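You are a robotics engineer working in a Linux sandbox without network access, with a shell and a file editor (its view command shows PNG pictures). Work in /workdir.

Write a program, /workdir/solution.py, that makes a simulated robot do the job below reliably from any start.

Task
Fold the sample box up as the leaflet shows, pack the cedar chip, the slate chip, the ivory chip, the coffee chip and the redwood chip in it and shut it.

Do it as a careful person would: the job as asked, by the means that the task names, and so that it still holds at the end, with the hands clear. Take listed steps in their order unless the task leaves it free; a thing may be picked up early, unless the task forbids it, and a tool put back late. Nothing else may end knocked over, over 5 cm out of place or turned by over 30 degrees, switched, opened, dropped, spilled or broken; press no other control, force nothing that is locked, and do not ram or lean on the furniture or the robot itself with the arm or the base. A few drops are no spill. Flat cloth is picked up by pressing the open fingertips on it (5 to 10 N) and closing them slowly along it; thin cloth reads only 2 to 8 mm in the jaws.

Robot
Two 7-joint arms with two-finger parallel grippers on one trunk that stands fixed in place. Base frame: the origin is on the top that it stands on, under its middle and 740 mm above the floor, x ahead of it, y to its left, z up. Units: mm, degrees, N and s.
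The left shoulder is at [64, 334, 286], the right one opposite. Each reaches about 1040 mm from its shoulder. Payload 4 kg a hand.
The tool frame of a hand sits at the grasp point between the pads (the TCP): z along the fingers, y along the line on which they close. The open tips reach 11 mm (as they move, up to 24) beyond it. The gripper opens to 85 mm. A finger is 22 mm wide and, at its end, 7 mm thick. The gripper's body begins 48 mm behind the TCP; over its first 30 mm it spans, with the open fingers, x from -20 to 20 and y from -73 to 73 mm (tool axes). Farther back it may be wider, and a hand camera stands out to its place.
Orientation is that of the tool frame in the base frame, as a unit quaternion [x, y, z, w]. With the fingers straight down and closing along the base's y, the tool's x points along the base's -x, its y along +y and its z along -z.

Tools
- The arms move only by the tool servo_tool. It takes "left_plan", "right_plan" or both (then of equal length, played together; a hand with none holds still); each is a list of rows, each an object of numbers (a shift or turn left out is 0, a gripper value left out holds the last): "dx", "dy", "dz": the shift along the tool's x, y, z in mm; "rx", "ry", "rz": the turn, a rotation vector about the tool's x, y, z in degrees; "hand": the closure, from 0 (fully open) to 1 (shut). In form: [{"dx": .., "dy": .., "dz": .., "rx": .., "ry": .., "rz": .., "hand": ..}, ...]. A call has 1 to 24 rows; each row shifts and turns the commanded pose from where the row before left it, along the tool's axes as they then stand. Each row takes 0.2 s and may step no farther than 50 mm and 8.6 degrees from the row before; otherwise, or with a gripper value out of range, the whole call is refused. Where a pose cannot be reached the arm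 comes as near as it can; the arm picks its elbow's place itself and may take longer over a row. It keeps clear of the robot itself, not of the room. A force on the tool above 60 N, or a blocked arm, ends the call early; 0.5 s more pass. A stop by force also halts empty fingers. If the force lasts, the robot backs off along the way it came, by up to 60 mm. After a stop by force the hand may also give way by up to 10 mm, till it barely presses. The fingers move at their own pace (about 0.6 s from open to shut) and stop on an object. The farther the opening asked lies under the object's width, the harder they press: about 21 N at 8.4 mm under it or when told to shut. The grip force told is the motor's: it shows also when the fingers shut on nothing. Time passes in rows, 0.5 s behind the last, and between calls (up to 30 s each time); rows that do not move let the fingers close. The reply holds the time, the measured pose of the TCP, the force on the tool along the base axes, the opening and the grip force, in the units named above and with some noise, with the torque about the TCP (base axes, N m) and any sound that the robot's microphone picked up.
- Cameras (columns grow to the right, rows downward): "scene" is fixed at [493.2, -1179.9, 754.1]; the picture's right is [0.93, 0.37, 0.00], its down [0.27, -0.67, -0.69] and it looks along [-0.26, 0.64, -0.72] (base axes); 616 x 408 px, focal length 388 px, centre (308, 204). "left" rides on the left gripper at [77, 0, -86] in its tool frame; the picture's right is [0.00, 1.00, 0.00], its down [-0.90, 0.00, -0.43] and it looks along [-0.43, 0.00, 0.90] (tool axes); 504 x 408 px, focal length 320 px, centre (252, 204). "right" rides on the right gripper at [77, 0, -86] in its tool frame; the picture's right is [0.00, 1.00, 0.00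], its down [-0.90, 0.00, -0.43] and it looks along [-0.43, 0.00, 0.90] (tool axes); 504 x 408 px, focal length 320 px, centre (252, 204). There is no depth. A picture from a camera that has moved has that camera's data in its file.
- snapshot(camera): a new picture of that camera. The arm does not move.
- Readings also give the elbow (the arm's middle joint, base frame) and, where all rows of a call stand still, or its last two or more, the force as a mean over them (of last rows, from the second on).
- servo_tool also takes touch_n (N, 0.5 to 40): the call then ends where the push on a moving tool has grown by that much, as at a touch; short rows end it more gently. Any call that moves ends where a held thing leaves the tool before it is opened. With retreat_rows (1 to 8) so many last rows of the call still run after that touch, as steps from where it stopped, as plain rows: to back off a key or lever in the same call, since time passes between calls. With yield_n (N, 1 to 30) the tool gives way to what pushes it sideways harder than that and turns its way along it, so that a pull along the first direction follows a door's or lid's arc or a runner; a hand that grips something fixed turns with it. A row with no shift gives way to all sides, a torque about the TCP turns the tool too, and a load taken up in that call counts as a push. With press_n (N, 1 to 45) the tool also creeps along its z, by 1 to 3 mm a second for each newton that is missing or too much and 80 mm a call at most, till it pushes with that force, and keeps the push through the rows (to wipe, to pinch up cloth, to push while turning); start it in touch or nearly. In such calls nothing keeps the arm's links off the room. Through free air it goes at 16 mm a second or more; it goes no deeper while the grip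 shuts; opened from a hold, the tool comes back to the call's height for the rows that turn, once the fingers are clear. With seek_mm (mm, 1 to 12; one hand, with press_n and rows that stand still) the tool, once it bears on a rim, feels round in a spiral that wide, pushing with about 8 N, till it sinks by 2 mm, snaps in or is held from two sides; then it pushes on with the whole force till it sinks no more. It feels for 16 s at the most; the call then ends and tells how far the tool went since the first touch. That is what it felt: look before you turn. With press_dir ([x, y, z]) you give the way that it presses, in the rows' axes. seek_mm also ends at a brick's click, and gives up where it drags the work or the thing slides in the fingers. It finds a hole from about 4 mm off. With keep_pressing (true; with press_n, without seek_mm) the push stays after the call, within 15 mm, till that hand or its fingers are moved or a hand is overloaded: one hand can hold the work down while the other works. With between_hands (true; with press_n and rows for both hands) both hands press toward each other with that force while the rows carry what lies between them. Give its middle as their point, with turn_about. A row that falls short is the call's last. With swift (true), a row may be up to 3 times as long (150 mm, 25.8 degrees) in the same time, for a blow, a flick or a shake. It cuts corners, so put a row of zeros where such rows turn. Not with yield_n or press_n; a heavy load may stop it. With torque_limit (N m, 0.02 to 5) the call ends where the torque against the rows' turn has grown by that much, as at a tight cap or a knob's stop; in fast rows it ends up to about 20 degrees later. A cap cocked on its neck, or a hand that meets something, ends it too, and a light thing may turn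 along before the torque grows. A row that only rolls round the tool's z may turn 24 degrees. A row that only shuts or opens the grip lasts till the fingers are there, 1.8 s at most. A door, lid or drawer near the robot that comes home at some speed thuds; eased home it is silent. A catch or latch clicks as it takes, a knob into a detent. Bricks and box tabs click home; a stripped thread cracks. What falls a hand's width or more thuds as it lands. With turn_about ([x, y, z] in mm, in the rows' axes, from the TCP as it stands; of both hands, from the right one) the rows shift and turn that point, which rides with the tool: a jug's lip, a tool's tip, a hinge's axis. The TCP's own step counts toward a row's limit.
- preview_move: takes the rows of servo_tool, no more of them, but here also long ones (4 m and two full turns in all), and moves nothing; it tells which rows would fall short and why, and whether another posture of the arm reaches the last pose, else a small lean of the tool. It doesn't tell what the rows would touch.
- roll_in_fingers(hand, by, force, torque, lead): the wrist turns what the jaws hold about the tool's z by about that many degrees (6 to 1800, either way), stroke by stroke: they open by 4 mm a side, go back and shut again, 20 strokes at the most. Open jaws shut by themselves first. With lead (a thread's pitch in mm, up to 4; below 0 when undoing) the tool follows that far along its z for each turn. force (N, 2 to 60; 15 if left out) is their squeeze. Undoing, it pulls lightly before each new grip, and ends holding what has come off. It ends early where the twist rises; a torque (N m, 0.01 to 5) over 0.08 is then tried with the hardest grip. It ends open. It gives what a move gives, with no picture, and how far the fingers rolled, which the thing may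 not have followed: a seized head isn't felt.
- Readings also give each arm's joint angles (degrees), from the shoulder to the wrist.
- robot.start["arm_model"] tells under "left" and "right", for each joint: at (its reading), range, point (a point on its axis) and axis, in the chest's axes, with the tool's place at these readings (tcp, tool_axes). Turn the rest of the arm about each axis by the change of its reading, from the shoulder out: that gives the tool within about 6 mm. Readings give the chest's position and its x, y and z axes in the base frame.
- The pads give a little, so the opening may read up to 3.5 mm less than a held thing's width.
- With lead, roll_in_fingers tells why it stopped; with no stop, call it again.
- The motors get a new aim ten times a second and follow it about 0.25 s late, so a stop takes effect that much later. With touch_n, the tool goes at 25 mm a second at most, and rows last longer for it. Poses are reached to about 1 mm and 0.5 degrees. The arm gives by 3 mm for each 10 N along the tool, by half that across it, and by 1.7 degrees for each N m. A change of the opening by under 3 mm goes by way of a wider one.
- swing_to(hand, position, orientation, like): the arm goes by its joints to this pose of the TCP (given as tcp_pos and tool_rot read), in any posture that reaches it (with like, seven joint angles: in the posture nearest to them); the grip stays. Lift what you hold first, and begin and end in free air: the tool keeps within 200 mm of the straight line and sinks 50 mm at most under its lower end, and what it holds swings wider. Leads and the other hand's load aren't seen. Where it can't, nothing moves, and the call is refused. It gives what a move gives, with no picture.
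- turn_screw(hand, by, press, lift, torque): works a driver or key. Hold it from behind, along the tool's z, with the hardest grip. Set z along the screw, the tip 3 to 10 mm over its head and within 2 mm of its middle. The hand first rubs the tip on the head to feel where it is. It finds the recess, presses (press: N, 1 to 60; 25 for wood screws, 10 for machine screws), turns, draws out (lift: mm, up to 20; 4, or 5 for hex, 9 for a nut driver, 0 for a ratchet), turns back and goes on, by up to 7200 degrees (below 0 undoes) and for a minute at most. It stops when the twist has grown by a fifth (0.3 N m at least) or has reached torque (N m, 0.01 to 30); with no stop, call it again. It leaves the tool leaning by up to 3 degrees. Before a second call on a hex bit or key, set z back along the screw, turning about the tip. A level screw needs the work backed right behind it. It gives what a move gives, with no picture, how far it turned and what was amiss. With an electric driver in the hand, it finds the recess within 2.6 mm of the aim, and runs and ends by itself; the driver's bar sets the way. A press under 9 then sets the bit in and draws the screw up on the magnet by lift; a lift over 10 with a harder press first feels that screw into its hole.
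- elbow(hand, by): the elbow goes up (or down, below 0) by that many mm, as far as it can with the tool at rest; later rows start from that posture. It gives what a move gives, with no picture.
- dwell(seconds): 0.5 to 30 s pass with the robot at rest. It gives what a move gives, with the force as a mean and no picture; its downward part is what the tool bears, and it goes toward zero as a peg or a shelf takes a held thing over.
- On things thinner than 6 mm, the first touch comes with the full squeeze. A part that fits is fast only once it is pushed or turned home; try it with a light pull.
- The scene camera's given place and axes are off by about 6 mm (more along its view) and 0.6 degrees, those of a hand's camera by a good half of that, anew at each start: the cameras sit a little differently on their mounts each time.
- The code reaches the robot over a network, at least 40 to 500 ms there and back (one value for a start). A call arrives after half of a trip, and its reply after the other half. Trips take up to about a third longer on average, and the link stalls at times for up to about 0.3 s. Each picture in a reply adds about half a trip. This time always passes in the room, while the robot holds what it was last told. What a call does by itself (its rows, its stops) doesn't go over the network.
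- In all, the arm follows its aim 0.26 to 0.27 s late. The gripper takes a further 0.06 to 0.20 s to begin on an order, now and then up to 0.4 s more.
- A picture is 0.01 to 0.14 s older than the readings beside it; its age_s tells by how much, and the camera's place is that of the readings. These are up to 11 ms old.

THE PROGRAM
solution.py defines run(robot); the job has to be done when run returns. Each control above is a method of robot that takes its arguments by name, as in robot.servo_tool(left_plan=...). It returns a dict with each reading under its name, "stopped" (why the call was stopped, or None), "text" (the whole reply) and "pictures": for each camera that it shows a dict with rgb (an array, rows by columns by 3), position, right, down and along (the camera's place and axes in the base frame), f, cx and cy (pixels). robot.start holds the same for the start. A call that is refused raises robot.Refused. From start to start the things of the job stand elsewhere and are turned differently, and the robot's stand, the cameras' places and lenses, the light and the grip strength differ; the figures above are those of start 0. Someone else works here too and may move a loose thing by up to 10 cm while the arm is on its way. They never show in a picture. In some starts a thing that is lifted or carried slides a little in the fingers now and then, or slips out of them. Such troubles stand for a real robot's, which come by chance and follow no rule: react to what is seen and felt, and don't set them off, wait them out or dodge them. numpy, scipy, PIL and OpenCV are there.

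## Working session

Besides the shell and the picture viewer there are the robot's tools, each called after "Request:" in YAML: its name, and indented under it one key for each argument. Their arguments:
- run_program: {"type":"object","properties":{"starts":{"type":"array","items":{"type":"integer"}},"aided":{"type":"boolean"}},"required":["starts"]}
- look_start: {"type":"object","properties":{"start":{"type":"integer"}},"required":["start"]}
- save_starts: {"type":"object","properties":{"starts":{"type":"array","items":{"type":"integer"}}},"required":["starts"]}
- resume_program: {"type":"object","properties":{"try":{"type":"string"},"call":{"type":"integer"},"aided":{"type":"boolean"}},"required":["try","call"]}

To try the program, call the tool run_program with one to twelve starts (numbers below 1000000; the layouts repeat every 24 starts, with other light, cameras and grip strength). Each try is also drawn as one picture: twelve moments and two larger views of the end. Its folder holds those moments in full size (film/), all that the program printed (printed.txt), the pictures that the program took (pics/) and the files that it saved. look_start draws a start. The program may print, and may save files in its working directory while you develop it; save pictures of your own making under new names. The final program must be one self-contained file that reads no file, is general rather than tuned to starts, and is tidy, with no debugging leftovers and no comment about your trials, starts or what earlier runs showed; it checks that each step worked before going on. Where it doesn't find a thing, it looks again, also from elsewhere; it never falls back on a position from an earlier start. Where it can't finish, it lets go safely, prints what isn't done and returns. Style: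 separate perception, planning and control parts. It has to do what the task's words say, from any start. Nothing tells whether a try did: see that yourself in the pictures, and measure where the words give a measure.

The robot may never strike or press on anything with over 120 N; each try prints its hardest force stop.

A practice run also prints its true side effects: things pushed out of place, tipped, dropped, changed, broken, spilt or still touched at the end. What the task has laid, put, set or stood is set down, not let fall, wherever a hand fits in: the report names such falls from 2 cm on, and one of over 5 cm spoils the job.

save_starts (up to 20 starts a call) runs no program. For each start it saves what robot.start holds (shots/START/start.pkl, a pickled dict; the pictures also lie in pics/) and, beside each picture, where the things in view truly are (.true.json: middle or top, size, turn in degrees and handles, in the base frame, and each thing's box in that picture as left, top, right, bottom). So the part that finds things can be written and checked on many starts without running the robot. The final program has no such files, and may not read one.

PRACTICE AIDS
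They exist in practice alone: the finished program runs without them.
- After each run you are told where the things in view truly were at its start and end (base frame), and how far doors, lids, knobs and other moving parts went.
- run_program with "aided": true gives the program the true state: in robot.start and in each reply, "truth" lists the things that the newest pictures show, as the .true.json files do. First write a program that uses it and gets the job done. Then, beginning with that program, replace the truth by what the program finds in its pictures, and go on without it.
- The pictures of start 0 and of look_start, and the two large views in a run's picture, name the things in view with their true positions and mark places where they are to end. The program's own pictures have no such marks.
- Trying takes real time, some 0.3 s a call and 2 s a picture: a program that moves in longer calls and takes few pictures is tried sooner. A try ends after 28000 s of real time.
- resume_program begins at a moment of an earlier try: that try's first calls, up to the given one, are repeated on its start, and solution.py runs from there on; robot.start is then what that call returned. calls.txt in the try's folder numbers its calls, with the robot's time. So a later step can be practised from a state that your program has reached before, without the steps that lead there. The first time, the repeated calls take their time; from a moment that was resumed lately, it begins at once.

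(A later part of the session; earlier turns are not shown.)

```bash
cd /workdir && cat src/c_plan.py
```

```text
# ======================================================================================
# Planning
# ======================================================================================
# A pose is (position of the TCP, orientation, opening); a body is (centres, radii) of spheres;
# a block is (middle, axes, half sizes).

HANDS = ("left", "right")
UPPER_ARM, FOREARM, WRIST = 420.8, 314.3, 309.5
OPEN = 85.3
HAND_RADII = np.r_[np.repeat([9, 11, 16, 16, 16, 21, 26], 2), 41, 41, 41, 41, 47, 50, 27, 26]
FINGERTIPS = 4


def other(hand):
    return HANDS[1 - HANDS.index(hand)]


def fingers(tip, rot, width=0.0):
    """The pose that puts the point between the fingertips at `tip`."""
    return tip - rot[:, 2] * tip_reach(width), rot, width


def shifted(pose, shift):
    return pose[0] + shift, *pose[1:]


def lifted(pose, height):
    return shifted(pose, UP * height)


def opened(pose, width):
    return pose[0], pose[1], width


def stack(poses):
    return tuple(np.array(part) for part in zip(*poses))


def hand_spheres(p, rot, width):
    """Centres of the spheres that cover a hand, beginning with the fingertips."""
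    width = np.asarray(width, float)
    y, tip, k = width / 2, tip_reach(width), width / OPEN
    finger = [(0, y + 4, tip - 9), (0, y + 6, tip - 26), (0, y + 18, tip - 49), (0, 36 + 26 * k, -42 - 13 * k),
              (0, 47 + 10 * k, -60 - 20 * k), (0, 18, -68), (58, 18, -152)]
    own = [(x, sign * y, z) for x, y, z in finger for sign in (1, -1)]
    own += [(0, 0, z) for z in (-120, -155, -190, -225, -265, -WRIST)] + [(-43, 0, -103), (80, 0, -100)]
    own = np.stack([value + 0 * width for centre in own for value in centre], -1).reshape(*width.shape, -1, 3)
    return p[..., None, :] + own @ np.swapaxes(rot, -1, -2)


def block_gap(centres, radii, blocks, reach=30.0):
    """Least gap between spheres (..., sphere, xyz) and blocks; gaps beyond `reach` are not told apart."""
    radii = np.broadcast_to(radii, centres.shape[:-1])
    gaps = np.full(radii.shape, reach)
    low = centres[..., 2] - radii < reach + max((middle[2] + abs(axes[2]) @ half for middle, axes, half in blocks), default=0)
    near, least = centres[low], np.inf
    for middle, axes, half in blocks:
        outside = np.maximum(abs((near - middle) @ axes) - half, 0)
        least = np.minimum(least, np.einsum("ij,ij->i", outside, outside))
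    gaps[low] = np.minimum(np.sqrt(least) - radii[low], reach)
    return gaps.min(-1)


def body_gap(centres, radii, body):
    """Least gap between spheres (..., sphere, xyz) and a body."""
    flat = centres.reshape(-1, 3)
    squared = dot(flat, flat)[:, None] + dot(body[0], body[0]) - 2 * flat @ body[0].T
    gaps = (np.sqrt(np.maximum(squared, 0)) - body[1]).min(1)
    return (gaps.reshape(centres.shape[:-1]) - radii).min(-1)


def hand_margin(centres, plates, touching):
    """Clearance of a hand from the table and the card; with `touching` the fingertips are left out."""
    part = slice(FINGERTIPS * touching, len(HAND_RADII))
    centres, radii = centres[..., part, :], HAND_RADII[part]
    return 3 * np.minimum((centres[..., 2] - radii).min(-1) - 5, block_gap(centres, radii, plates) - 10 * (not touching))


class Arm:
    """Reach and shape of one arm with its elbow up, for many tool poses at once."""

    def __init__(self, start, hand):
        model, chest = start["arm_model"][hand], np.array(start["chest position"])
        self.points, self.axes, self.zero = chest + model["point"], unit(model["axis"]), np.array(model["at"])
        self.tcp, self.tool = chest + model["tcp"], np.array(model["tool_axes"]).T
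        self.shoulder = np.array([*self.points[0, :2], self.points[1, 2]])
        self.foot = self.shoulder * [1, 1, 0]
        rot, picture = Rotation.from_quat(start[hand + "_tool_rot"]).as_matrix(), start["pictures"][hand]
        self.lens, self.gaze = (np.array(picture["position"]) - start[hand + "_tcp_pos"]) @ rot, picture["along"] @ rot

    def forward(self, joints):
        """Tool pose, Jacobian (m, rad) and elbow at these joint angles."""
        turns = Rotation.from_rotvec(self.axes * (joints - self.zero)[:, None], degrees=True).as_matrix()
        rot, shift, axes, points = np.eye(3), np.zeros(3), [], []
        for own, axis, point in zip(turns, self.axes, self.points):
            axes.append(rot @ axis)
            points.append(rot @ point + shift)
            rot, shift = rot @ own, shift + rot @ (point - own @ point)
        p = rot @ self.tcp + shift
        return p, rot @ self.tool, np.hstack([np.cross(axes, p - points) / 1000, axes]).T, points[3]

    def follow(self, joints, pose):
        """The joint angles and elbow with which the servo, moving the joints least, gets to a near pose."""
        for share in (0.5, 1.0, 1.0):
            p, rot, jacobian, _ = self.forward(joints)
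            error = np.r_[(pose[0] - p) / 1000, Rotation.from_matrix(pose[1] @ rot.T).as_rotvec()] * share
            joints = joints + np.degrees(jacobian.T @ np.linalg.solve(jacobian @ jacobian.T + 1e-4 * np.eye(6), error))
        return joints, self.forward(joints)[3]

    def joints(self, pose):
        """The joint angles of the elbow-up posture."""
        elbow, wrist, (twist, bend, roll) = self.posture(*pose[:2])
        upper, fore, sign = unit(elbow - self.shoulder), unit(wrist - elbow), self.axes[0, 2]
        return np.array([sign * bearing(wrist - self.shoulder), np.degrees(np.arccos(upper[2])), 0,
                         np.degrees(np.arccos(upper @ fore)), -sign * twist, bend, -sign * roll])

    def posture(self, p, rot):
        """Elbow, wrist and the wrist's three joint angles."""
        z = rot[..., 2]
        wrist = p - WRIST * z
        span = np.linalg.norm(wrist - self.shoulder, axis=-1, keepdims=True)
        u = (wrist - self.shoulder) / span
        across = unit(np.cross(UP, u))
        along = np.minimum((UPPER_ARM ** 2 - FOREARM ** 2 + span ** 2) / (2 * span), UPPER_ARM)
        elbow = self.shoulder + along * u + np.sqrt(UPPER_ARM ** 2 - along ** 2) * np.cross(u, across)
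        fore = unit(wrist - elbow)
        bend_axis = unit(np.cross(fore, z))
        zero = np.cross(z, bend_axis)
        twist = np.arctan2(dot(np.cross(across, bend_axis), fore), dot(across, bend_axis))
        bend = np.arccos(np.clip(dot(fore, z), -1, 1))
        roll = np.arctan2(dot(np.cross(zero, rot[..., 0]), z), dot(zero, rot[..., 0]))
        return elbow, wrist, np.degrees([twist, bend, roll])

    def slack(self, p, rot):
        """How far each pose is from the arm's limits, in mm or half degrees; below 0 it is out of reach."""
        _, wrist, (twist, bend, roll) = self.posture(p, rot)
        arm = wrist - self.shoulder
        span = np.linalg.norm(arm, axis=-1)
        return np.min([span - 262, 718 - span, np.hypot(arm[..., 0], arm[..., 1]) - 150,
                       2 * (140 - abs(twist)), bend - 18, 2 * (113 - bend), 2 * (168 - abs(roll)),
                       2 * (165 - abs(bearing(arm)))], axis=0)

    def spheres(self, p, rot, width):
        """Centres (..., sphere, xyz) and radii of the spheres that cover the hand and the arm."""
        elbow, wrist, _ = self.posture(p, rot)
        links = [wrist + (elbow - wrist) * t for t in (0.2, 0.4, 0.6, 0.8, 1.0)]
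        links += [elbow + (self.shoulder - elbow) * t for t in (0.2, 0.4, 0.6)]
        return (np.concatenate([hand_spheres(p, rot, width), np.stack(links, -2)], -2),
                np.r_[HAND_RADII, 52, 55, 58, 62, 68, 66, 62, 58])

    def column(self):
        return np.array([self.foot + UP * z for z in np.arange(20, 341, 40)]), np.full(9, 55.0)

    def encode(self, pose):
        """Coordinates in which a straight line between two reachable poses stays reachable."""
        p, rot = pose[:2]
        _, wrist, (_, _, roll) = self.posture(p, rot)
        arm = wrist - self.shoulder
        z = turn(UP, -bearing(arm)) @ rot[:, 2]
        lean = unit(z[:2]) * np.degrees(np.arccos(np.clip(-z[2], -1, 1)))
        return np.array([bearing(arm), np.hypot(*arm[:2]), p[2], *lean, roll])

    def decode(self, q):
        azimuth, radius, height, lean, roll = q[:, 0], q[:, 1], q[:, 2], q[:, 3:5], q[:, 5]
        tilt = np.linalg.norm(lean, axis=1)
        swing = Rotation.from_rotvec(np.outer(azimuth, UP), degrees=True)
        z = swing.apply(np.column_stack([unit(lean) * sind(tilt)[:, None], -cosd(tilt)]))
        p = self.foot + swing.apply(np.outer(radius, [1, 0, 0])) + WRIST * z
        p[:, 2] = height
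        x = unit(np.cross(swing.apply([0, 1, 0]), z))
        rot = np.stack([x, np.cross(z, x), z], -1)
        extra = roll - self.posture(p, rot)[2][2]
        return p, rot @ Rotation.from_rotvec(np.outer(extra, UP), degrees=True).as_matrix()


class Room:
    """The distance to the things that stand round the work, on a grid.

    Without a leaflet nothing is known, and the arms are kept high; without `clutter` all the table may be taken.
    """

    LOW, HIGH, CELL = np.array([-700, -1300, -20]), np.array([1100, 1300, 900]), 20.0
    UNKNOWN_HEIGHT = 300.0

    def __init__(self, feet, leaflet=None, table=None, clutter=None):
        grid = lattice(self.LOW, self.HIGH, self.CELL)
        ground, z = grid[:, :, :1, :2], grid[..., 2]

        def upright(apart, height):
            return np.where(apart > 0, np.hypot(apart, np.maximum(z - height, 0)), np.maximum(apart, z - height))

        gaps = [upright(np.linalg.norm(ground - foot[:2], axis=-1) - 55, 340) for foot in feet]
        gaps.append(upright(np.linalg.norm(ground, axis=-1) - 70, self.HIGH[2]))
        if leaflet is None:
            gaps.append(z - self.UNKNOWN_HEIGHT)
        else:
            faces = ConvexHull(leaflet.corners()).equations
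            gaps.append((grid @ faces[:, :3].T + faces[:, 3]).max(-1) - 12)
            back = np.argmax(table.normals @ leaflet.axes[:2, 1])
            wall = min(table.reaches[back], (leaflet.corners()[:, :2] @ table.normals[back]).max() + 30)
            gaps.append(wall - grid[..., :2] @ table.normals[back])
            if clutter is None:
                gaps.append(z - CLUTTER_HEIGHT)
            elif len(clutter):
                gaps.append(np.minimum(KDTree(clutter).query(grid, distance_upper_bound=150)[0], 150) - 10)
        self.table, self.field = table, np.min(gaps, axis=0).astype(np.float32)

    def gap(self, points):
        cells = np.moveaxis((points - self.LOW) / self.CELL, -1, 0)
        return ndimage.map_coordinates(self.field, cells, order=1, mode="nearest")


class Part:
    """The variants in which one hand can do its part of a step, as key poses in the box's frame.

    `path(box, *variant)` gives the stretches of poses, `cost` rates a variant, `footing` names a point that must
    be over the table, and `avoid` lists (state of the box, panels) that the hand has to keep off.
    """

    def __init__(self, shape, path, variants, cost, avoid=(), footing=None, keys=9, panel=None):
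        variants, self.panel = list(variants), panel
        paths = [[pose for stretch in path(shape, *variant) for pose in stretch] for variant in variants]
        picks = np.unique(np.linspace(0, len(paths[0]) - 1, keys).round().astype(int))
        p, rot, width = stack([stack([poses[k] for k in picks]) for poses in paths])
        self.path, self.plates = path, [plate for state, panels in avoid for plate in state.plates(panels)]
        margin = hand_margin(hand_spheres(p, rot, width), self.plates, True).min(1)
        keep = np.flatnonzero(margin >= min(margin.max(), 0))
        self.variants, self.poses = np.array(variants, float)[keep], (p[keep], rot[keep], width[keep])
        self.costs = np.array([cost(*variant) for variant in self.variants]) + 0.5 * np.maximum(12 - margin[keep], 0)
        self.footing = np.array([(*footing(*variant), 0) if footing else (0, 0, 0) for variant in self.variants])


class Step:
    """What one or two hands do to the box, the states it goes through, and where it needs the table."""

    def __init__(self, parts, states=(), footing=((0, 0),), together=None, hands=HANDS):
        self.parts, self.footing, self.together, self.hands = parts, level(np.array(footing, float)), together, hands
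        self.swept = np.concatenate([state.edge_points() for state in states]) if states else None
        self.plates = [plate for state in states for plate in state.plates()]


class Share:
    """One hand's chosen variant of a part."""

    def __init__(self, hand, part, index):
        self.hand, self.part, self.index, self.variant = hand, part, index, part.variants[index]

    def path(self, box):
        return self.part.path(box, *self.variant)

    def poses(self, box):
        return [pose for stretch in self.path(box) for pose in stretch]


def placed_blocks(box, blocks):
    return [(box.origin + box.axes @ middle, box.axes @ axes, half) for middle, axes, half in blocks]


class Planner:
    """Picks poses, paths and places for the box that the arms reach without touching anything unasked."""

    def __init__(self, start):
        self.arms = {hand: Arm(start, hand) for hand in HANDS}
        self.feet = [arm.foot for arm in self.arms.values()]
        self.room, self.chips = Room(self.feet), []
        self.rng = np.random.default_rng(0)

    def body(self, hand, poses):
        centres, radii = self.arms[hand].spheres(*stack(poses))
        return centres.reshape(-1, 3), np.tile(radii, len(poses))

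    def arm_margin(self, hand, poses, blocks, body=None):
        """The least of reach and clearances from the room, blocks and a body; below 0 a pose is not usable."""
        arm = self.arms[hand]
        centres, radii = arm.spheres(*poses)
        margins = [arm.slack(*poses[:2]), (self.room.gap(centres) - radii).min(-1) - 10, 2 * block_gap(centres, radii, blocks)]
        return np.min(margins + ([body_gap(centres, radii, body) - 15] if body else []), axis=0)

    def margin(self, hand, poses, plates, body=None, touching=False):
        """As arm_margin, with the chips as blocks and the table and the card's plates besides."""
        centres, radii = self.arms[hand].spheres(*poses)
        links = slice(len(HAND_RADII), None)
        return np.min([self.arm_margin(hand, poses, [chip.block for chip in self.chips], body),
                       hand_margin(centres, plates, touching), block_gap(centres[..., links, :], radii[links], plates) - 10], axis=0)

    # ---- free moves ------------------------------------------------------------------

    def route(self, hand, start, goal, plates, body, clearance=0.0):
        """Poses along a free path between two poses in free air."""
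        arm, width = self.arms[hand], max(start[2], goal[2])
        a, b = arm.encode(start), arm.encode(goal)
        plates = [(middle, axes, half + clearance) for middle, axes, half in plates]
        need = min(0.0, self.margin(hand, stack([opened(start, width), opened(goal, width)]), plates, body).min() - 3)

        def raised(q, height):
            return np.array([q[0], q[1], max(q[2], height), *q[3:]])

        def detours():
            yield []
            for height in (150, 220, 300, 380):
                yield [raised(a, height), raised(b, height)]
            for spread in np.linspace(0.3, 1.5, 400):
                middle = raised((a + b) / 2 + self.rng.normal(size=6) * [25, 120, 80, 15, 15, 30] * spread, 150)
                yield [middle]
                yield [raised(a + (middle - a) * self.rng.random(6), 120), middle,
                       raised(b + (middle - b) * self.rng.random(6), 120)]

        for via in detours():
            legs = [np.linspace(u, v, int(np.linalg.norm((v - u) * [7, 1, 1, 5, 5, 4]) / 25) + 2)[1:]
                    for u, v in itertools.pairwise([a, *via, b])]
            p, rot = arm.decode(np.concatenate(legs))
            if self.margin(hand, (p, rot, width), plates, body).min() >= need:
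                return [(*pose, goal[2]) for pose in zip(p, rot)][:-1] + [goal]
        raise Trouble(f"no free path for the {hand} hand")

    def waiting_poses(self, hand, now, plates, body):
        """Poses in which an idle hand is well out of the way, nearest first."""
        arm = self.arms[hand]
        q = np.array([(azimuth, radius, height, 0, 0, 0) for azimuth in range(-120, 121, 15)
                      for radius in (320, 420, 520) for height in (240, 340, 440)], float)
        p, rot = arm.decode(q)
        margin = np.minimum(self.margin(hand, (p, rot, now[2]), plates), body_gap(*arm.spheres(p, rot, now[2]), body) - 50)
        costs = np.linalg.norm(p - now[0], axis=1) + 15 * np.maximum(25 - margin, 0)
        return [(p[k], rot[k], now[2]) for k in np.argsort(costs) if margin[k] > -25]

    def lookouts(self, hand, target, way, distance, width, plates):
        """(Cost, pose) from which the hand's camera sees the target about along `way`, best first."""
        arm = self.arms[hand]
        rot = np.array([turn(heading(azimuth), lean) @ tool_frame(-UP, heading(roll)) for roll in range(0, 360, 20)
                        for lean, azimuth in [(0, 0), *itertools.product((15, 30, 45), range(0, 360, 30))]] * 3)
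        distances = np.repeat([distance, distance + 70, distance + 150], len(rot) // 3)
        gaze = rot @ unit(arm.gaze + [0.08, 0, 0])
        p = target - gaze * distances[:, None] - rot @ arm.lens
        margin = self.margin(hand, (p, rot, width), plates)
        costs = (np.degrees(np.arccos(np.clip(gaze @ unit(way), -1, 1))) + 40 * (1 + rot[:, 2, 2])
                 + 0.12 * (distances - distance) + np.maximum(20 - margin, 0))
        return [(costs[k], (p[k], rot[k], width)) for k in np.argsort(costs) if margin[k] >= 5]

    def survey_spots(self, box):
        """Points spread over the table round the blank, in the order of a short tour."""
        table = self.room.table
        spots = lattice((-960, -960), (960, 960), 40).reshape(-1, 2) @ turn(UP, table.yaw)[:2, :2].T + box.origin[:2]
        spots = level(spots[(table.depth(spots) > 110) & (np.linalg.norm(spots - box.origin[:2], axis=1) < 700)])
        spots, tour = spots[self.room.gap(spots + UP * 200) > 35], [box.point([0, 200, 0]), box.origin]
        while len(spots := spots[np.linalg.norm(spots[:, None] - np.array(tour), axis=-1).min(1) > 235]):
            tour.append(spots[np.argmin(np.linalg.norm(spots - tour[-1], axis=1))])
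        return tour[2:]

    def picks(self, hand, chip, plates):
        """For each pitch of the hand at which it can pick up the chip, the least cost and the yaw for it."""
        chips, ways = self.chips, {}
        variants = list(itertools.product(range(-40, 41, 5), (chip.yaw, chip.yaw + 180)))
        self.chips = [neighbour for neighbour in chips if neighbour is not chip]
        margins = np.min([self.margin(hand, stack([chip_pose(chip.centre, yaw, pitch, height, 66) for pitch, yaw in variants]),
                                      plates, touching=True) for height in (5, 90)], axis=0)
        self.chips = chips
        for (pitch, yaw), margin in zip(variants, margins):
            if margin >= 0:
                ways[pitch] = min(ways.get(pitch, (np.inf, 0)), (0.3 * abs(pitch) + max(12 - margin, 0), yaw))
        return ways

    # ---- steps on the box ------------------------------------------------------------

    def usable(self, hand, part, box, most):
        """Indices, costs and spheres of the variants of a part that the hand can do where the box lies."""
        arm = self.arms[hand]
        index = np.flatnonzero(self.room.table.depth(box.origin + part.footing @ box.axes.T) >= 25)
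        for keys in (-1, slice(None)):
            p, rot = box.origin + part.poses[0][index, keys] @ box.axes.T, box.axes @ part.poses[1][index, keys]
            reached = (arm.slack(p, rot) >= 0).reshape(len(index), -1 if len(index) else 1).all(1)
            index, p, rot = index[reached], p[reached], rot[reached]
        some = np.unique(np.linspace(0, len(index) - 1, min(len(index), most)).astype(int))
        index, poses = index[some], (p[some], rot[some], part.poses[2][index[some]])
        if not len(index):
            return index, index, None
        centres, radii = arm.spheres(*poses)
        links = slice(len(HAND_RADII), None)
        margin = np.minimum(self.arm_margin(hand, poses, [chip.block for chip in self.chips]),
                            block_gap(centres[..., links, :], radii[links], placed_blocks(box, part.plates)) - 8).min(1)
        costs = part.costs[index] + 1.5 * np.maximum(16 - margin, 0)
        order = [k for k in np.argsort(costs) if margin[k] >= 0]
        return index[order], costs[order], (centres[order], radii)

    def box_gap(self, points):
        """Least gap between points of the card (..., point, xyz) and the room or a chip."""
        return np.minimum(self.room.gap(points).min(-1), block_gap(points, 0.0, [chip.block for chip in self.chips]))

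    def assign(self, step, box, bound=np.inf):
        """The cost and the hands' shares of the best way to do a step where the box lies, if under `bound`."""
        room = self.room.table.depth(box.origin + step.footing @ box.axes.T).min()
        if room >= 0 and step.swept is not None:
            room = min(room, self.box_gap(box.origin + step.swept @ box.axes.T) - 4)
        best, extra = (bound, None), 1.5 * max(12 - room, 0)
        for hand in step.hands if room >= 0 else ():
            index, costs, spheres = self.usable(hand, step.parts[0], box, 150)
            if not len(index) or costs[0] + extra >= best[0]:
                continue
            if len(step.parts) == 1:
                best = costs[0] + extra, [Share(hand, step.parts[0], index[0])]
                continue
            helps, help_costs, help_spheres = self.usable(other(hand), step.parts[1], box, 400)
            for k in range(min(len(index), 14) if len(helps) else 0):
                first = Share(hand, step.parts[0], index[k])
                totals = extra + costs[k] + help_costs
                if step.together:
                    totals = totals + step.together(first.variant, step.parts[1].variants[helps].T)
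                tried = [j for j in np.argsort(totals) if totals[j] < best[0]]
                tried = tried[::len(tried) // 40 + 1]
                if tried:
                    body = spheres[0][k].reshape(-1, 3), np.tile(spheres[1], len(spheres[0][k]))
                    gaps = body_gap(help_spheres[0][tried], help_spheres[1], body).min(1)
                    totals = np.where(gaps >= 16, totals[tried] + np.maximum(26 - gaps, 0), np.inf)
                    if totals.min() < best[0]:
                        best = totals.min(), [first, Share(other(hand), step.parts[1], helps[tried[totals.argmin()]])]
        return best


class Moves:
    """The places to which the box can be slid, holding it in the ways that some parts offer."""

    STRIDE, TWIST, REGRIP = 40.0, 10.0, 200.0

    def __init__(self, planner, box, parts, turning):
        self.planner, self.box = planner, box
        shape = box.moved(0, 0, 0)
        self.points, self.balance = shape.edge_points(), np.array([shape.balance_point(), (0, 0, 0)])
        offsets = self.STRIDE * np.arange(-14, 15)
        twists = self.TWIST * np.arange(360 // self.TWIST if turning else 1)
        grid = np.stack(np.meshgrid(offsets, offsets, twists, indexing="ij"), -1) + [*box.origin[:2], box.yaw]
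        start = (14, 14, 0)
        self.floor = min(4.0, self.room(grid[start][None])[0] - 3)
        fits = self.support(grid) >= self.floor
        fits[fits] = self.room(grid[fits]) >= self.floor
        number = np.where(fits, np.cumsum(fits).reshape(fits.shape) - 1, -1)
        self.places, self.start = grid[fits], number[start]
        self.grips = [Share(hand, part, index) for hand in HANDS for part in parts for index in range(len(part.costs))]

        links = [(number[:-1], number[1:], self.STRIDE), (number[:, :-1], number[:, 1:], self.STRIDE),
                 (number, np.roll(number, 1, 2), 2.5 * self.TWIST)]
        a, b, length = np.concatenate([np.stack([u, v, 0 * u + cost], -1)[(u >= 0) & (v >= 0)] for u, v, cost in links]).T
        a, b, count, edges = a.astype(int), b.astype(int), len(self.places), []
        cramped = np.maximum(14 - self.room(self.places), 0)
        for layer, grip in enumerate(self.grips, 1):
            margin = self.reach(grip, self.places)
            held, both = np.flatnonzero(margin >= 0), (margin[a] >= 0) & (margin[b] >= 0)
            strain = 0.5 * cramped + 0.15 * np.maximum(12 - margin, 0)
            edges.append((a[both] + layer * count, b[both] + layer * count, (length * (1 + strain[a] + strain[b]))[both]))
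            edges.append((held, held + layer * count, (self.REGRIP / 2 + 4 * grip.part.costs[grip.index] + 30 * strain)[held]))
        tails, heads, weights = map(np.concatenate, zip(*edges))
        graph = sparse.csr_matrix((weights, (tails, heads)), shape=[(len(self.grips) + 1) * count] * 2)
        costs, self.previous = dijkstra(graph, directed=False, indices=self.start, return_predecessors=True)
        self.costs = costs[:count] / 50

    @staticmethod
    def frames(places):
        cos, sin, zero = cosd(places[..., 2]), sind(places[..., 2]), 0 * places[..., 2]
        axes = np.stack([cos, -sin, zero, sin, cos, zero, zero, zero, zero + 1], -1).reshape(*zero.shape, 3, 3)
        return level(places[..., :2])[..., None, :], axes

    def support(self, places):
        """How much farther the box could go towards the table's edge without tipping."""
        origin, axes = self.frames(places)
        return self.planner.room.table.depth(origin + self.balance @ np.swapaxes(axes, -1, -2)).min(-1) - 28

    def room(self, places):
        origin, axes = self.frames(places)
        return np.minimum(self.support(places), self.planner.box_gap(origin + self.points @ np.swapaxes(axes, -1, -2)))

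    def reach(self, grip, places):
        origin, axes = self.frames(places)
        p, rot, width = (part[grip.index] for part in grip.part.poses)
        p, rot = origin + p @ np.swapaxes(axes, -1, -2), axes[:, None] @ rot
        margin = self.planner.arms[grip.hand].slack(p, rot).min(1)
        ok = margin >= 0
        chips = [chip.block for chip in self.planner.chips]
        margin[ok] = self.planner.arm_margin(grip.hand, (p[ok], rot[ok], width), chips).min(1)
        return margin

    def best_place(self, steps, bound, patience=200):
        """The place at which one of the steps and the way there cost least, if that is under `bound`."""
        found, since = None, 0
        strides = np.round((self.places - self.places[self.start]) / [self.STRIDE, self.STRIDE, self.TWIST]).astype(int)
        coarse = (strides.sum(1) % 2 == 0) & (strides[:, 2] % 2 == 0)
        for group in (coarse, ~coarse):
            for place in sorted(np.flatnonzero(group & np.isfinite(self.costs) & (self.costs > 0)), key=self.costs.__getitem__):
                if self.costs[place] >= bound or since > patience:
                    break
                for step in steps:
                    cost, shares = self.planner.assign(step, self.box.moved(*self.places[place]), bound - self.costs[place])
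                    if shares:
                        bound, found = cost + self.costs[place], place
                since += found is not None
            if np.isfinite(bound):
                break
        return found

    def legs(self, place):
        """The grips and, for each, the places (x, y, yaw) through which it takes the box to a place."""
        nodes = [place]
        while nodes[-1] != self.start:
            nodes.append(self.previous[nodes[-1]])
        legs = []
        for layer, run in itertools.groupby(nodes[::-1], lambda node: node // len(self.places)):
            if layer:
                places = self.places[np.array(list(run)) % len(self.places)]
                places[:, 2] = np.unwrap(places[:, 2], period=360)
                legs.append((self.grips[layer - 1], self.straightened(self.grips[layer - 1], places)))
        return legs

    def straightened(self, grip, places):
        """Closely spaced places along a path with its corners cut where that costs no clearance."""
        def line(u, v):
            return np.linspace(u, v, int(np.linalg.norm((v - u) * [1, 1, 3]) / 20) + 2)

        path, at = [places[:1]], 0
        while at < len(places) - 1:
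            for to in range(len(places) - 1, at, -1):
                cut, around = line(places[at], places[to]), places[at:to + 1]
                if to == at + 1 or (self.room(cut).min() >= min(self.room(around).min(), 14) - 2
                                    and self.reach(grip, cut).min() >= min(self.reach(grip, around).min(), 12) - 2):
                    break
            path.append(cut[1:])
            at = to
        return np.concatenate(path)
```

```bash
cd /workdir && cat src/c_steps.py src/d_ctl.py
```

```text
# ---- the steps of folding ------------------------------------------------------------
# Each step takes the box's shape: the box as it is folded now, lying at the origin.

SLOTS = [(0, 33, 0), (-53, -18, 0), (53, -18, 0), (-53, -18, 1), (53, -18, 1)]


def except_for(*panels):
    moving = {member for panel in panels for member in family(panel)}
    return [panel for panel in NET if panel not in moving]


def stylus(box, crease, along, pitch, flip, edgewise=False):
    """Poses of a finger that bears on a panel, by how far out from its crease and how high it touches."""
    at, out, up = box.crease(crease)
    axis = np.cross(up, out)
    axis *= np.sign(axis @ (box.axes[:, 0] + box.axes[:, 1]))
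    rot = turn(out, pitch) @ tool_frame(-up, flip * (axis if edgewise else out))
    thick, wide = (11, 7) if edgewise else (7, 11)
    at = at + axis * along + out * thick + up * (wide * abs(sind(pitch)) - CARD / 2)
    return lambda x, z, width=0.0: fingers(at + out * (x + width / 2) + up * z, rot, width)


def on_outside(angle, radius):
    """Where, out from the crease and up from the table, a panel's outer face lies at this radius."""
    return radius * cosd(angle) + CARD / 2 * sind(angle), radius * sind(angle) + CARD / 2 * (1 - cosd(angle))


def holding(shape, spots, states=()):
    """Shut fingers that press the base onto the table at one of the spots; on the lid, they tip the box back first."""
    def path(box, x, y, azimuth, pitch, flip):
        ahead = heading(box.yaw + azimuth)
        rot = tool_frame(ahead * sind(pitch) - UP * cosd(pitch), flip * np.cross(UP, ahead))
        raised = box.angles["back wall"] * np.array([1, 0.66, 0.33, 0.05]) if y > LID_Y else [0]
        tips = [box.origin + box.axes @ [x, y + (y - END_Y) * (cosd(a) - 1), CARD + (y - END_Y) * sind(a)] for a in raised]
        down = [fingers(tip + UP * (3 + 11 * sind(pitch)), rot) for tip in tips]
        return [lifted(down[0], 66)], down

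    variants = [(*spot, azimuth, pitch, flip) for spot in spots for pitch in (0, 12, 24, 33, 42, 50, 58)
                for azimuth in range(0, 360, 20) for flip in FLIPS[:1 + (pitch > 0)]]
    return Part(shape, path, variants, lambda x, y, azimuth, pitch, flip: 0.3 * pitch + 4 * (flip < 0),
                [(state, NET) for state in states or [shape]], lambda x, y, *_: (x, y), keys=2)


def dragging(shape):
    """One finger on the flat blank's balance point."""
    def path(box, azimuth, pitch):
        ahead = heading(box.yaw + azimuth)
        rot = tool_frame(ahead * sind(pitch) - UP * cosd(pitch), np.cross(UP, ahead))
        down = fingers(box.balance_point() * [1, 1, 0] + UP * (CARD + 3 + 11 * sind(pitch)), rot)
        return [lifted(down, 66)], [down]

    return Part(shape, path, itertools.product(range(0, 360, 30), (0, 15)), lambda azimuth, pitch: pitch, keys=2)


def side_grip(box, side, along, pitch, flip, height=22.0, width=0.0, out=0.0):
    base, _ = box.placement()
    rot = turn(base[:, 0], pitch) @ tool_frame(-base[:, 2], flip * base[:, 0])
    return fingers(box.point([side_sign(side) * (SIDE_X + out), along, height]), rot, width)


def closing_on_side(box, side, *grip):
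    """Poses over the side, round it, and shut on it."""
    lean = 32 * cosd(box.angles[side])
    around = side_grip(box, side, *grip, 38.0, lean)
    shut = side_grip(box, side, *grip)
    return [lifted(around, 100 - grip[-1])], [around, side_grip(box, side, *grip, 20.0, 0.6 * lean), shut]


def gripping(shape, side):
    """A hand that takes the box by a side."""
    return Part(shape, lambda box, *grip: closing_on_side(box, side, *grip, 22.0),
                itertools.product((-48, 0, 48), (-24, -12, 0, 12, 24), FLIPS),
                lambda along, pitch, flip: 0.3 * abs(pitch) + 0.08 * abs(along), [(shape, except_for(side))],
                keys=2, panel=side)


def squaring(shape, side):
    return Step([gripping(shape, side)])


def raising_side(shape, side):
    """The finger bites the side's edge and lifts it a little, then gets under it and folds it well over."""
    def path(box, along, pitch, flip):
        pose, start = stylus(box, side, along, pitch, flip, True), np.clip(box.angles[side], 20, 75)
        low = max(WALL * sind(start) - 13, 1)
        under = [pose(WALL * cosd(start) + 12, low)]
        under += [pose(WALL * cosd(a) - 4, WALL * (sind(a) - sind(start)) + low) for a in np.linspace(start, 75, 6)]
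        over = [pose(x - 3, z) for x, z in (on_outside(a, 38) for a in (90, 105, 120, 135, 150, 158))]
        return [pose(WALL + 10, 70)], [pose(WALL + 5, 5)], under + over, [pose(-15, 40), pose(10, 55), pose(10, 100)]

    sign = side_sign(side)
    work = Part(shape, path, itertools.product(range(-40, 61, 20), range(-15, 16, 5), FLIPS),
                lambda along, pitch, flip: 0.7 * abs(pitch) + 0.1 * abs(along), [(shape, except_for(side))],
                lambda along, *_: (sign * (SIDE_X + WALL + 5), along))
    spots = itertools.product((0, -20 * sign, -40 * sign), range(-40, 61, 20))
    return Step([work, holding(shape, spots)], [shape.folded({side: 90})],
                together=lambda work, hold: 0.2 * abs(hold[0]) + 3 * abs(hold[1] - work[0]))


def turning_ear(shape, ear):
    """The finger pushes the ear's tip round, well past square."""
    side, length = NET[ear][0], np.ptp(NET[ear][3][:, 1])
    start = shape.angles[ear] - 25 if shape.angles[ear] > 20 else -55

    def path(box, roll, lean, azimuth):
        rot = turn(heading(box.yaw + azimuth), lean) @ tool_frame(-UP, heading(box.yaw + roll))
        _, out, inward = (unit(v * [1, 1, 0]) for v in box.crease(ear))
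        hinge = box.point([side_sign(side) * (SIDE_X + 20), NET[ear][1][1], CARD / 2], side) * [1, 1, 0]

        def pose(a):
            radial, ahead = out * cosd(a) + inward * sind(a), inward * cosd(a) - out * sind(a)
            radius, height = np.interp(a, [40, 90], [length - 2, length - 14]), np.interp(a, [0, 50], [16, 24])
            return fingers(hinge + radial * radius - ahead * 14 + UP * height, rot)

        return [lifted(pose(start), 70)], [pose(a) for a in np.linspace(start, 144, 10)], [pose(119), lifted(pose(104), 70)]

    leans = [(0, 0), *itertools.product((10, 20), range(0, 360, 45))]
    work = Part(shape, path, [(roll, *lean) for roll in range(0, 360, 45) for lean in leans],
                lambda roll, lean, azimuth: lean + 3 * (roll % 90 > 0), [(shape, except_for(side))], keys=6)
    return Step([work, holding(shape, itertools.product((-70, 0, 70), (-40, 0, 40)))],
                together=lambda work, hold: 0.02 * abs(hold[1]))


TILT = 66.0


def tilting(shape, wall):
    """A hand grips a side and rocks the box onto an end wall, which creases that wall alone."""
    end = np.sign(NET[wall][1][1])

    def path(box, sign, pitch, flip):
        side, grip = SIDES[int(sign > 0)], (end * 55, pitch, flip, 10 + 11 * abs(sind(pitch)))
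        rocking = [side_grip(box.folded({wall: a}, wall), side, *grip) for a in np.linspace(0, TILT, 7)[1:]]
        return *closing_on_side(box, side, *grip), rocking

    states = [shape.folded({wall: a}, wall) for a in (TILT / 3, 2 * TILT / 3, TILT)]
    work = Part(shape, path, itertools.product(FLIPS, range(-30, 31, 10), FLIPS),
                lambda sign, pitch, flip: 0.3 * abs(pitch - end * TILT / 2))
    work.plates = [plate for state in states for plate in state.plates()]
    return Step([work], states, [(x, end * y) for x in (-85, 85) for y in (END_Y, 180)])


def rolling(shape):
    """The finger raises the front wall and bends it over; the open fingers then roll the inner wall down inside."""
    def path(box, along, pitch, flip, first_pitch):
        pose, start = stylus(box, "front wall", along, pitch, flip), np.clip(box.angles["front wall"], 22, 60)

        def behind(a, back=0):
            leaning = stylus(box, "front wall", along, np.interp(a, [start, 80], [first_pitch, pitch]), flip)
            return leaning(99 * cosd(a) + 5 + back, 99 * sind(a) - np.interp(a, [start, 65, 90], [28, 14, 9]))

        up = [behind(start, 12)] + [behind(a) for a in (*np.linspace(start, 65, 5), 75, 85, 92)]
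        over = [pose(x - 3.5, z + WALL) for x, z in
                (on_outside(a, np.interp(a, [90, 140], [43, 38])) for a in (105, 120, 135, 150, 165, 178))]
        spread = [pose(-43, 53, width) for width in (8, 16, 24, 32, 40, 48)]
        down = [pose(-43, 45, 48), pose(-43, 37, 43), pose(-43, 28, 39), pose(-41, 20, 36), pose(-38, 14, 33)]
        shut = [pose(-5 - width, 12, width) for width in (27, 21, 15, 9)] + [pose(-10.5, 12)] * 4
        return [lifted(up[0], 80)], up + over + spread, down + shut, [pose(-25.5, 12, 30)] * 3 + [pose(-25.5, 100, 30)]

    variants = itertools.product(range(-75, 76, 25), range(-20, 21, 10), FLIPS, (-25, -12, 0, 12, 25))
    work = Part(shape, path, [v for v in variants if abs(v[1] - v[3]) < 30],
                lambda along, pitch, flip, first: 0.7 * abs(pitch) + 0.3 * abs(first) + 0.1 * abs(along),
                [(shape, except_for("front wall", "left front ear", "right front ear"))], keys=12)
    states = [shape.folded({"front wall": 90, "wall top": min(a, 90), "inner wall": max(a - 90, 0)}) for a in (30, 60, 90, 135)]
    hold = holding(shape, itertools.product(range(-75, 76, 25), (35, 68)), [shape, *states])
    return Step([work, hold], states[:1], [(-60, -END_Y), (60, -END_Y)], lambda work, hold: 0.4 * abs(hold[0] - work[0]))


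def clinching(shape):
    """The fingers squeeze the rolled wall low down, then press on its top so that the tabs go home."""
    def path(box, along, pitch, flip):
        pose = stylus(box, "front wall", along, pitch, flip)
        squeeze = [pose(-10.5 - width / 2, 9, width) for width in (30, 20, 12, 0, 0, 0, 0, 0)]
        return ([pose(-25.5, 90, 30)], squeeze, [pose(-25.5, 9, 30)] * 3 + [pose(-25.5, 70, 30)],
                [pose(-10.5, 70)] * 3 + [pose(-10.5, 55)])

    return Step([Part(shape, path, itertools.product((-30, 0, 30), (-10, 0, 10), FLIPS),
                      lambda along, pitch, flip: 0.7 * abs(pitch) + 0.15 * abs(along))], footing=[(-60, -END_Y), (60, -END_Y)])


def crimping(shape, panel):
    """The fingers take a wing or the flap by its edge, rock the lid onto the table and turn the panel over."""
    wing, depth = "wing" in panel, 23.0
    length, end = (40, 106) if wing else (38, 112)

    def path(box, skew, flip):
        start = box.angles[panel]

        def pose(a, raised=1.0, askew=0.0, width=0.0, back=0.0):
            state = box.folded({"back wall": 2 + (box.angles["back wall"] - 2) * raised, "lid": box.angles["lid"] * raised})
            at, out, up = state.crease(panel)
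            at = at + state.placement("lid")[0][:, 1] * 8 * wing
            radial, normal = out * cosd(a) + up * sind(a), up * cosd(a) - out * sind(a)
            closing = up * cosd(a + askew) - out * sind(a + askew)
            rot = turn(closing, skew) @ tool_frame(-out * cosd(a + askew) - up * sind(a + askew), flip * closing)
            tip = (at + radial * (length - depth / cosd(askew) + 9 * abs(sind(skew)))
                   + normal * CARD / 2 - closing * max(width, CARD) / 2)
            return fingers(tip - rot[:, 2] * back, rot, max(width, CARD))[0], rot, width

        askew = max((45 if wing else 35) - start, 0)
        close = [pose(start, 1, askew, 45, 2)]
        close += [pose(start + askew - m, 1, m, (depth * sind(m) / cosd(m) + CARD) * (m > 0)) for m in np.linspace(askew, 0, 5)]
        close += close[-1:] * 2
        released = pose(65)
        return ([pose(start, 1, askew, 45, 70)], close, [pose(70, 0.5), pose(90, 0), pose(end, 0)],
                [pose(90, 0), pose(70, 0.3), released] + [opened(released, 35)] * 3
                + [shifted(opened(released, 35), -70 * released[1][:, 2])])

    work = Part(shape, path, itertools.product(range(-30, 31, 15), FLIPS), lambda skew, flip: 0.4 * abs(skew), keys=14)
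    return Step([work], [shape.folded({}, "back wall")], [(-70, 235), (70, 235), (0, END_Y)] if wing else [(-80, 150), (80, 150)])


def flattening(shape):
    """One hand holds the lid down on the table while the other folds the flap right over."""
    def path(box, along, pitch, flip):
        pose = stylus(box.folded({}, "back wall"), "lid flap", along, pitch, flip, True)
        over = [pose(x - 1, z) for x, z in (on_outside(a, 30) for a in (75, 90, 105, 120, 135, 150, 163))]
        return [pose(35, 110)], [pose(35, 22)] + over, [pose(-15, 30), pose(10, 40), pose(20, 110)]

    rocked = shape.folded({}, "back wall")
    work = Part(shape, path, itertools.product((-50, 0, 50), range(-20, 21, 10), FLIPS),
                lambda along, pitch, flip: 0.7 * abs(pitch) + 0.04 * abs(along), [(rocked, except_for("lid flap"))],
                lambda along, *_: (along, 235))
    return Step([work, holding(shape, itertools.product(range(-50, 51, 25), (165, 195, 225)), [rocked])], [rocked],
                together=lambda work, hold: 0.05 * abs(hold[0] - work[0]))


def chip_pose(centre, yaw, pitch, height, width):
    """The pose with the fingertips beside a chip, `height` over its underside when they are shut on it."""
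    rot = turn(heading(yaw), pitch) @ tool_frame(-UP, heading(yaw))
    return opened(fingers(centre + UP * (height - CHIP[2] / 2 + 11 * abs(sind(pitch))), rot, CHIP[0]), width)


def slot_place(box, slot):
    return Chip(box.point([*slot[:2], CARD + CHIP[2] * (slot[2] + 0.5)]), box.yaw)


def packing(shape, slot, hand, picks):
    """The hand sets a chip down in a slot, pitched as it was when it picked the chip up."""
    def path(box, pitch, yaw):
        over, near, down = (chip_pose(slot_place(box, slot).centre, box.yaw + yaw, pitch, height, 53)
                            for height in (110 - CHIP[2] * slot[2], 20, 5.5))
        return [over], [near, down], [over]

    work = Part(shape, path, itertools.product(picks, (0, 180)), lambda pitch, yaw: picks[pitch][0], [(shape, NET)])
    return Step([work], footing=list(itertools.product((-85, 85), (-60, 60))), hands=[hand])


def lid_edge_angle(box):
    edge = box.local(box.point([0, FLAP_Y, 0], "lid"))
    return np.degrees(np.arctan2(edge[2], edge[1] - END_Y))


def creasing_lid(shape):
    """One finger raises the lid and bends it forward while the other hand stands as a stop before the box."""
    def path(box, pitch, flip, lean):
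        x, y = box.axes[:, 0], box.axes[:, 1]
        rot, start = turn(x, -lean) @ turn(y, pitch) @ tool_frame(-UP, flip * y), lid_edge_angle(box)

        def pose(out, height):
            return fingers(box.point([0, END_Y + out + 7, height + 11 * abs(sind(pitch))]), rot)

        def behind(a, back=0):
            return pose(212 * cosd(a) + 5 + back, 212 * sind(a) - np.interp(a, [24, 90], [35, 25]))

        over = [pose(out, height + WALL) for out, height in (on_outside(90 + a, 140) for a in (10, 20, 30, 40))]
        return ([lifted(behind(start, 12), 80)], [behind(start, 12)] + [behind(a) for a in np.linspace(start, 90, 5)] + over,
                [over[0], behind(75), behind(55), lifted(behind(50, 12), 70)])

    def stop(box, pitch, lean, flip):
        x, y = box.axes[:, 0], box.axes[:, 1]
        there = fingers(box.point([0, -END_Y - 10.5, 18]), turn(x, lean) @ turn(y, pitch) @ tool_frame(-UP, flip * y))
        return [shifted(there, 80 * UP - 8 * y)], [shifted(there, -8 * y), there]

    states = [shape.folded({"back wall": a, "lid": b}) for a, b in ((55, 0), (90, 0), (90, 40))]
    work = Part(shape, path, itertools.product(range(-30, 31, 10), FLIPS, (0, 10)),
                lambda pitch, flip, lean: 0.5 * abs(pitch) + 0.3 * lean)
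    helper = Part(shape, stop, itertools.product(range(-50, 51, 10), (10, 20, 30), FLIPS),
                  lambda pitch, lean, flip: 0.2 * abs(pitch), [(states[-1], NET)])
    return Step([work, helper], states, list(itertools.product((-85, 85), (-70, 55))))


def tucking(shape):
    """Each hand takes a corner of the lid between its open fingers, so that the wing is held in as the lid comes down."""
    askew, width = 25, 55.0

    def path(box, sign, pitch, flip):
        y, outward = box.axes[:, 1], sign * box.axes[:, 0]

        def on(a, out=0.0, radius=128.0, off=0.0):
            normal, radial = y * cosd(a) + UP * sind(a), UP * cosd(a) - y * sind(a)
            closing = outward * cosd(askew) - normal * sind(askew)
            rot = turn(closing * sign, pitch) @ tool_frame(-UP + closing * closing[2], flip * closing)
            inner = (box.point([0, END_Y, WALL + CARD / 2]) + radial * radius
                     + normal * (CARD / 2 + 11 * abs(rot[:, 0] @ normal) + off)
                     + outward * (WING_X - 6 - width * cosd(askew) + 11 * abs(rot[:, 0] @ outward) + out))
            return fingers(inner + closing * width / 2, rot, width)

        def behind(a, back=0):
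            return shifted(on(0, 35, 163.5), y * (210 * cosd(a) + back) + UP * (210 * sind(a) - 240))

        start = min(lid_edge_angle(box), 90)
        rise = [behind(start, 16)] + [behind(a) for a in np.linspace(start, 90, 3)] + [on(14, 35), on(28, 35)]
        down = [on(28, 18)] + [on(a) for a in (28, 38, 48, 58, 68)]
        return [lifted(rise[0], 80)], rise, down, [on(68, 16), on(68, 16, off=12), lifted(on(68, 16, off=12), 90)]

    parts = [Part(shape, path, itertools.product([sign], range(-30, 31, 10), FLIPS),
                  lambda sign, pitch, flip: 0.3 * abs(pitch), keys=12) for sign in FLIPS]
    return Step(parts, [shape.folded({"back wall": 90, "lid": a}) for a in (10, 45)], list(itertools.product((-85, 85), (-70, 55))))


def pressing(shape):
    """One finger follows the lid down till it lies on the walls."""
    def path(box, roll, lean, azimuth):
        rot = turn(heading(box.yaw + azimuth), lean) @ tool_frame(-UP, heading(box.yaw + roll))
        poses = [fingers(box.point([0, y, z + 8 * sind(lean)]), rot) for y, z in ((-25, 210), (-10, 140), (-30, 90), (-35, 49))]
        return poses[:1], poses[1:], [lifted(poses[-1], 15), lifted(poses[-1], 150)]

    leans = [(0, 0), *itertools.product((10, 20), range(0, 360, 45))]
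    return Step([Part(shape, path, [(roll, *lean) for roll in range(0, 360, 90) for lean in leans],
                      lambda roll, lean, azimuth: 0.5 * lean)], footing=[(0, -60)])


# ======================================================================================
# Control
# ======================================================================================

class Hands:
    """Turns poses into servo rows and keeps the latest readings."""

    def __init__(self, robot, arms):
        self.robot, self.arms, self.reading = robot, arms, robot.start
        self.aim = {hand: self.pose(hand) for hand in HANDS}
        self.clicks = 0

    def note(self, reply):
        if "left_tcp_pos" in reply:
            self.reading = reply
        self.clicks += sum(line.count("click") for line in reply["text"].splitlines() if "heard" in line)
        return reply

    def pose(self, hand):
        return (np.array(self.reading[hand + "_tcp_pos"], float),
                Rotation.from_quat(self.reading[hand + "_tool_rot"]).as_matrix(), self.width(hand))

    def force(self, hand):
        return np.array(self.reading[hand + "_force"], float)

    def width(self, hand):
        return float(np.clip(self.reading[hand + "_width"], 0, OPEN))

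    def picture(self, camera):
        return self.note(self.robot.snapshot(camera=camera))["pictures"][camera]

    def dwell(self, seconds):
        self.note(self.robot.dwell(seconds=seconds))

    def waypoints(self, paths, step):
        """Equally long paths, cut into poses that are one row apart."""
        last, points = dict(self.aim), []
        for poses in zip(*paths.values()):
            spins = [Rotation.from_matrix(last[hand][1].T @ pose[1]).as_rotvec(degrees=True) for hand, pose in zip(paths, poses)]
            count = int(max(np.ceil(max(np.linalg.norm(pose[0] - last[hand][0]) / step, np.linalg.norm(spin) / 8.0, 1))
                            for hand, pose, spin in zip(paths, poses, spins)))
            for t in np.arange(1, count) / count:
                points.append({hand: (last[hand][0] * (1 - t) + pose[0] * t,
                                      last[hand][1] @ turn(spin, np.linalg.norm(spin) * t), last[hand][2])
                               for hand, pose, spin in zip(paths, poses, spins)})
            points.append(dict(zip(paths, poses)))
            last |= points[-1]
        return points

    def rows(self, hand, points):
        rows = []
        for (p, rot, _), (q, goal, width) in itertools.pairwise([self.aim[hand]] + [point[hand] for point in points]):
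            values = [*(q - p) @ rot, *Rotation.from_matrix(rot.T @ goal).as_rotvec(degrees=True), np.clip(1 - width / OPEN, 0, 1)]
            rows.append(dict(zip(("dx", "dy", "dz", "rx", "ry", "rz", "hand"), map(float, values))))
        return rows

    def rows_till_astray(self, hand, points):
        """How many rows the arm can run before its elbow strays from where the planner counts on it."""
        arm, joints = self.arms[hand], np.array(self.reading[hand + "_joint angles"])
        for count, point in enumerate(points):
            joints, elbow = arm.follow(joints, point[hand])
            if np.linalg.norm(elbow - arm.posture(*point[hand][:2])[0]) > 80 or joints[5] < 9 or abs(joints[6]) > 173:
                return count
        return len(points)

    def move(self, paths, step=45.0, holding=False, **options):
        """Runs one or both hands through their poses; True if a touch ended the move early."""
        points = self.waypoints(paths, step)
        while points:
            count = 24
            for hand in () if options else paths:
                if self.rows_till_astray(hand, points[:3]) < len(points[:3]):
                    self.note(self.robot.elbow(hand=hand, by=300))
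                count = min(count, max(self.rows_till_astray(hand, points[:24]), 3))
            batch = points[:count]
            reply = self.note(self.robot.servo_tool(**{hand + "_plan": self.rows(hand, batch) for hand in paths}, **options))
            stopped, points = reply["stopped"] or "", points[count:]
            self.aim |= batch[-1]
            if not (stopped or options or "out of reach" in reply["text"] or "short by" in reply["text"]):
                continue
            for hand in paths:
                self.resync(hand)
            if "left the tool" in stopped and not holding:
                row = re.search(r"row (\d+)", stopped)
                points = batch[int(row.group(1)) if row else count:] + points
            elif stopped and "touch_n" in options and "touch" in stopped:
                return True
            elif stopped or not options and max(np.linalg.norm(self.aim[hand][0] - batch[-1][hand][0]) for hand in paths) > 12:
                raise Trouble(f"the move of the {' and '.join(paths)} hand ended early: {stopped or 'out of reach'}")
            if points:
                points = self.waypoints({hand: [point[hand] for point in points] for hand in paths}, 48.0)
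        return False

    def go(self, hand, poses, step=45.0, **options):
        return self.move({hand: poses}, step, **options)

    def arrive(self, hand, poses, step=45.0, **options):
        """A move that ends in free air, where the reading tells the true aim."""
        self.go(hand, list(poses) + [poses[-1]] * 2, step, **options)
        self.aim[hand] = opened(self.pose(hand), poses[-1][2])

    def resync(self, hand):
        """Takes the pose that the arm is told to hold from its measured pose and its give under load."""
        p, rot, _ = self.pose(hand)
        self.aim[hand] = p - rot @ (rot.T @ self.force(hand) * [0.15, 0.15, 0.35]), rot, self.aim[hand][2]

    def straighten(self, hand):
        """In free air, brings an arm whose wrist has flipped back to the planned posture."""
        if self.reading[hand + "_joint angles"][5] < 0:
            p, rot, width = lifted(self.aim[hand], max(300 - self.aim[hand][0][2], 0))
            self.note(self.robot.swing_to(hand=hand, position=p.tolist(), like=self.arms[hand].joints((p, rot)).tolist(),
                                          orientation=Rotation.from_matrix(rot).as_quat().tolist()))
            self.aim[hand] = opened(self.pose(hand), width)

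    def press(self, hand, force, rows=8, **options):
        """Pushes straight down with a set force."""
        self.go(hand, [self.aim[hand]] * rows, press_n=float(force),
                press_dir=[float(v) for v in -self.aim[hand][1][2]], **options)

    def lift(self, hand, height=70.0):
        """Eases off what the hand presses on and rises."""
        self.resync(hand)
        self.arrive(hand, [lifted(self.aim[hand], up) for up in (6, 12, height)])
```

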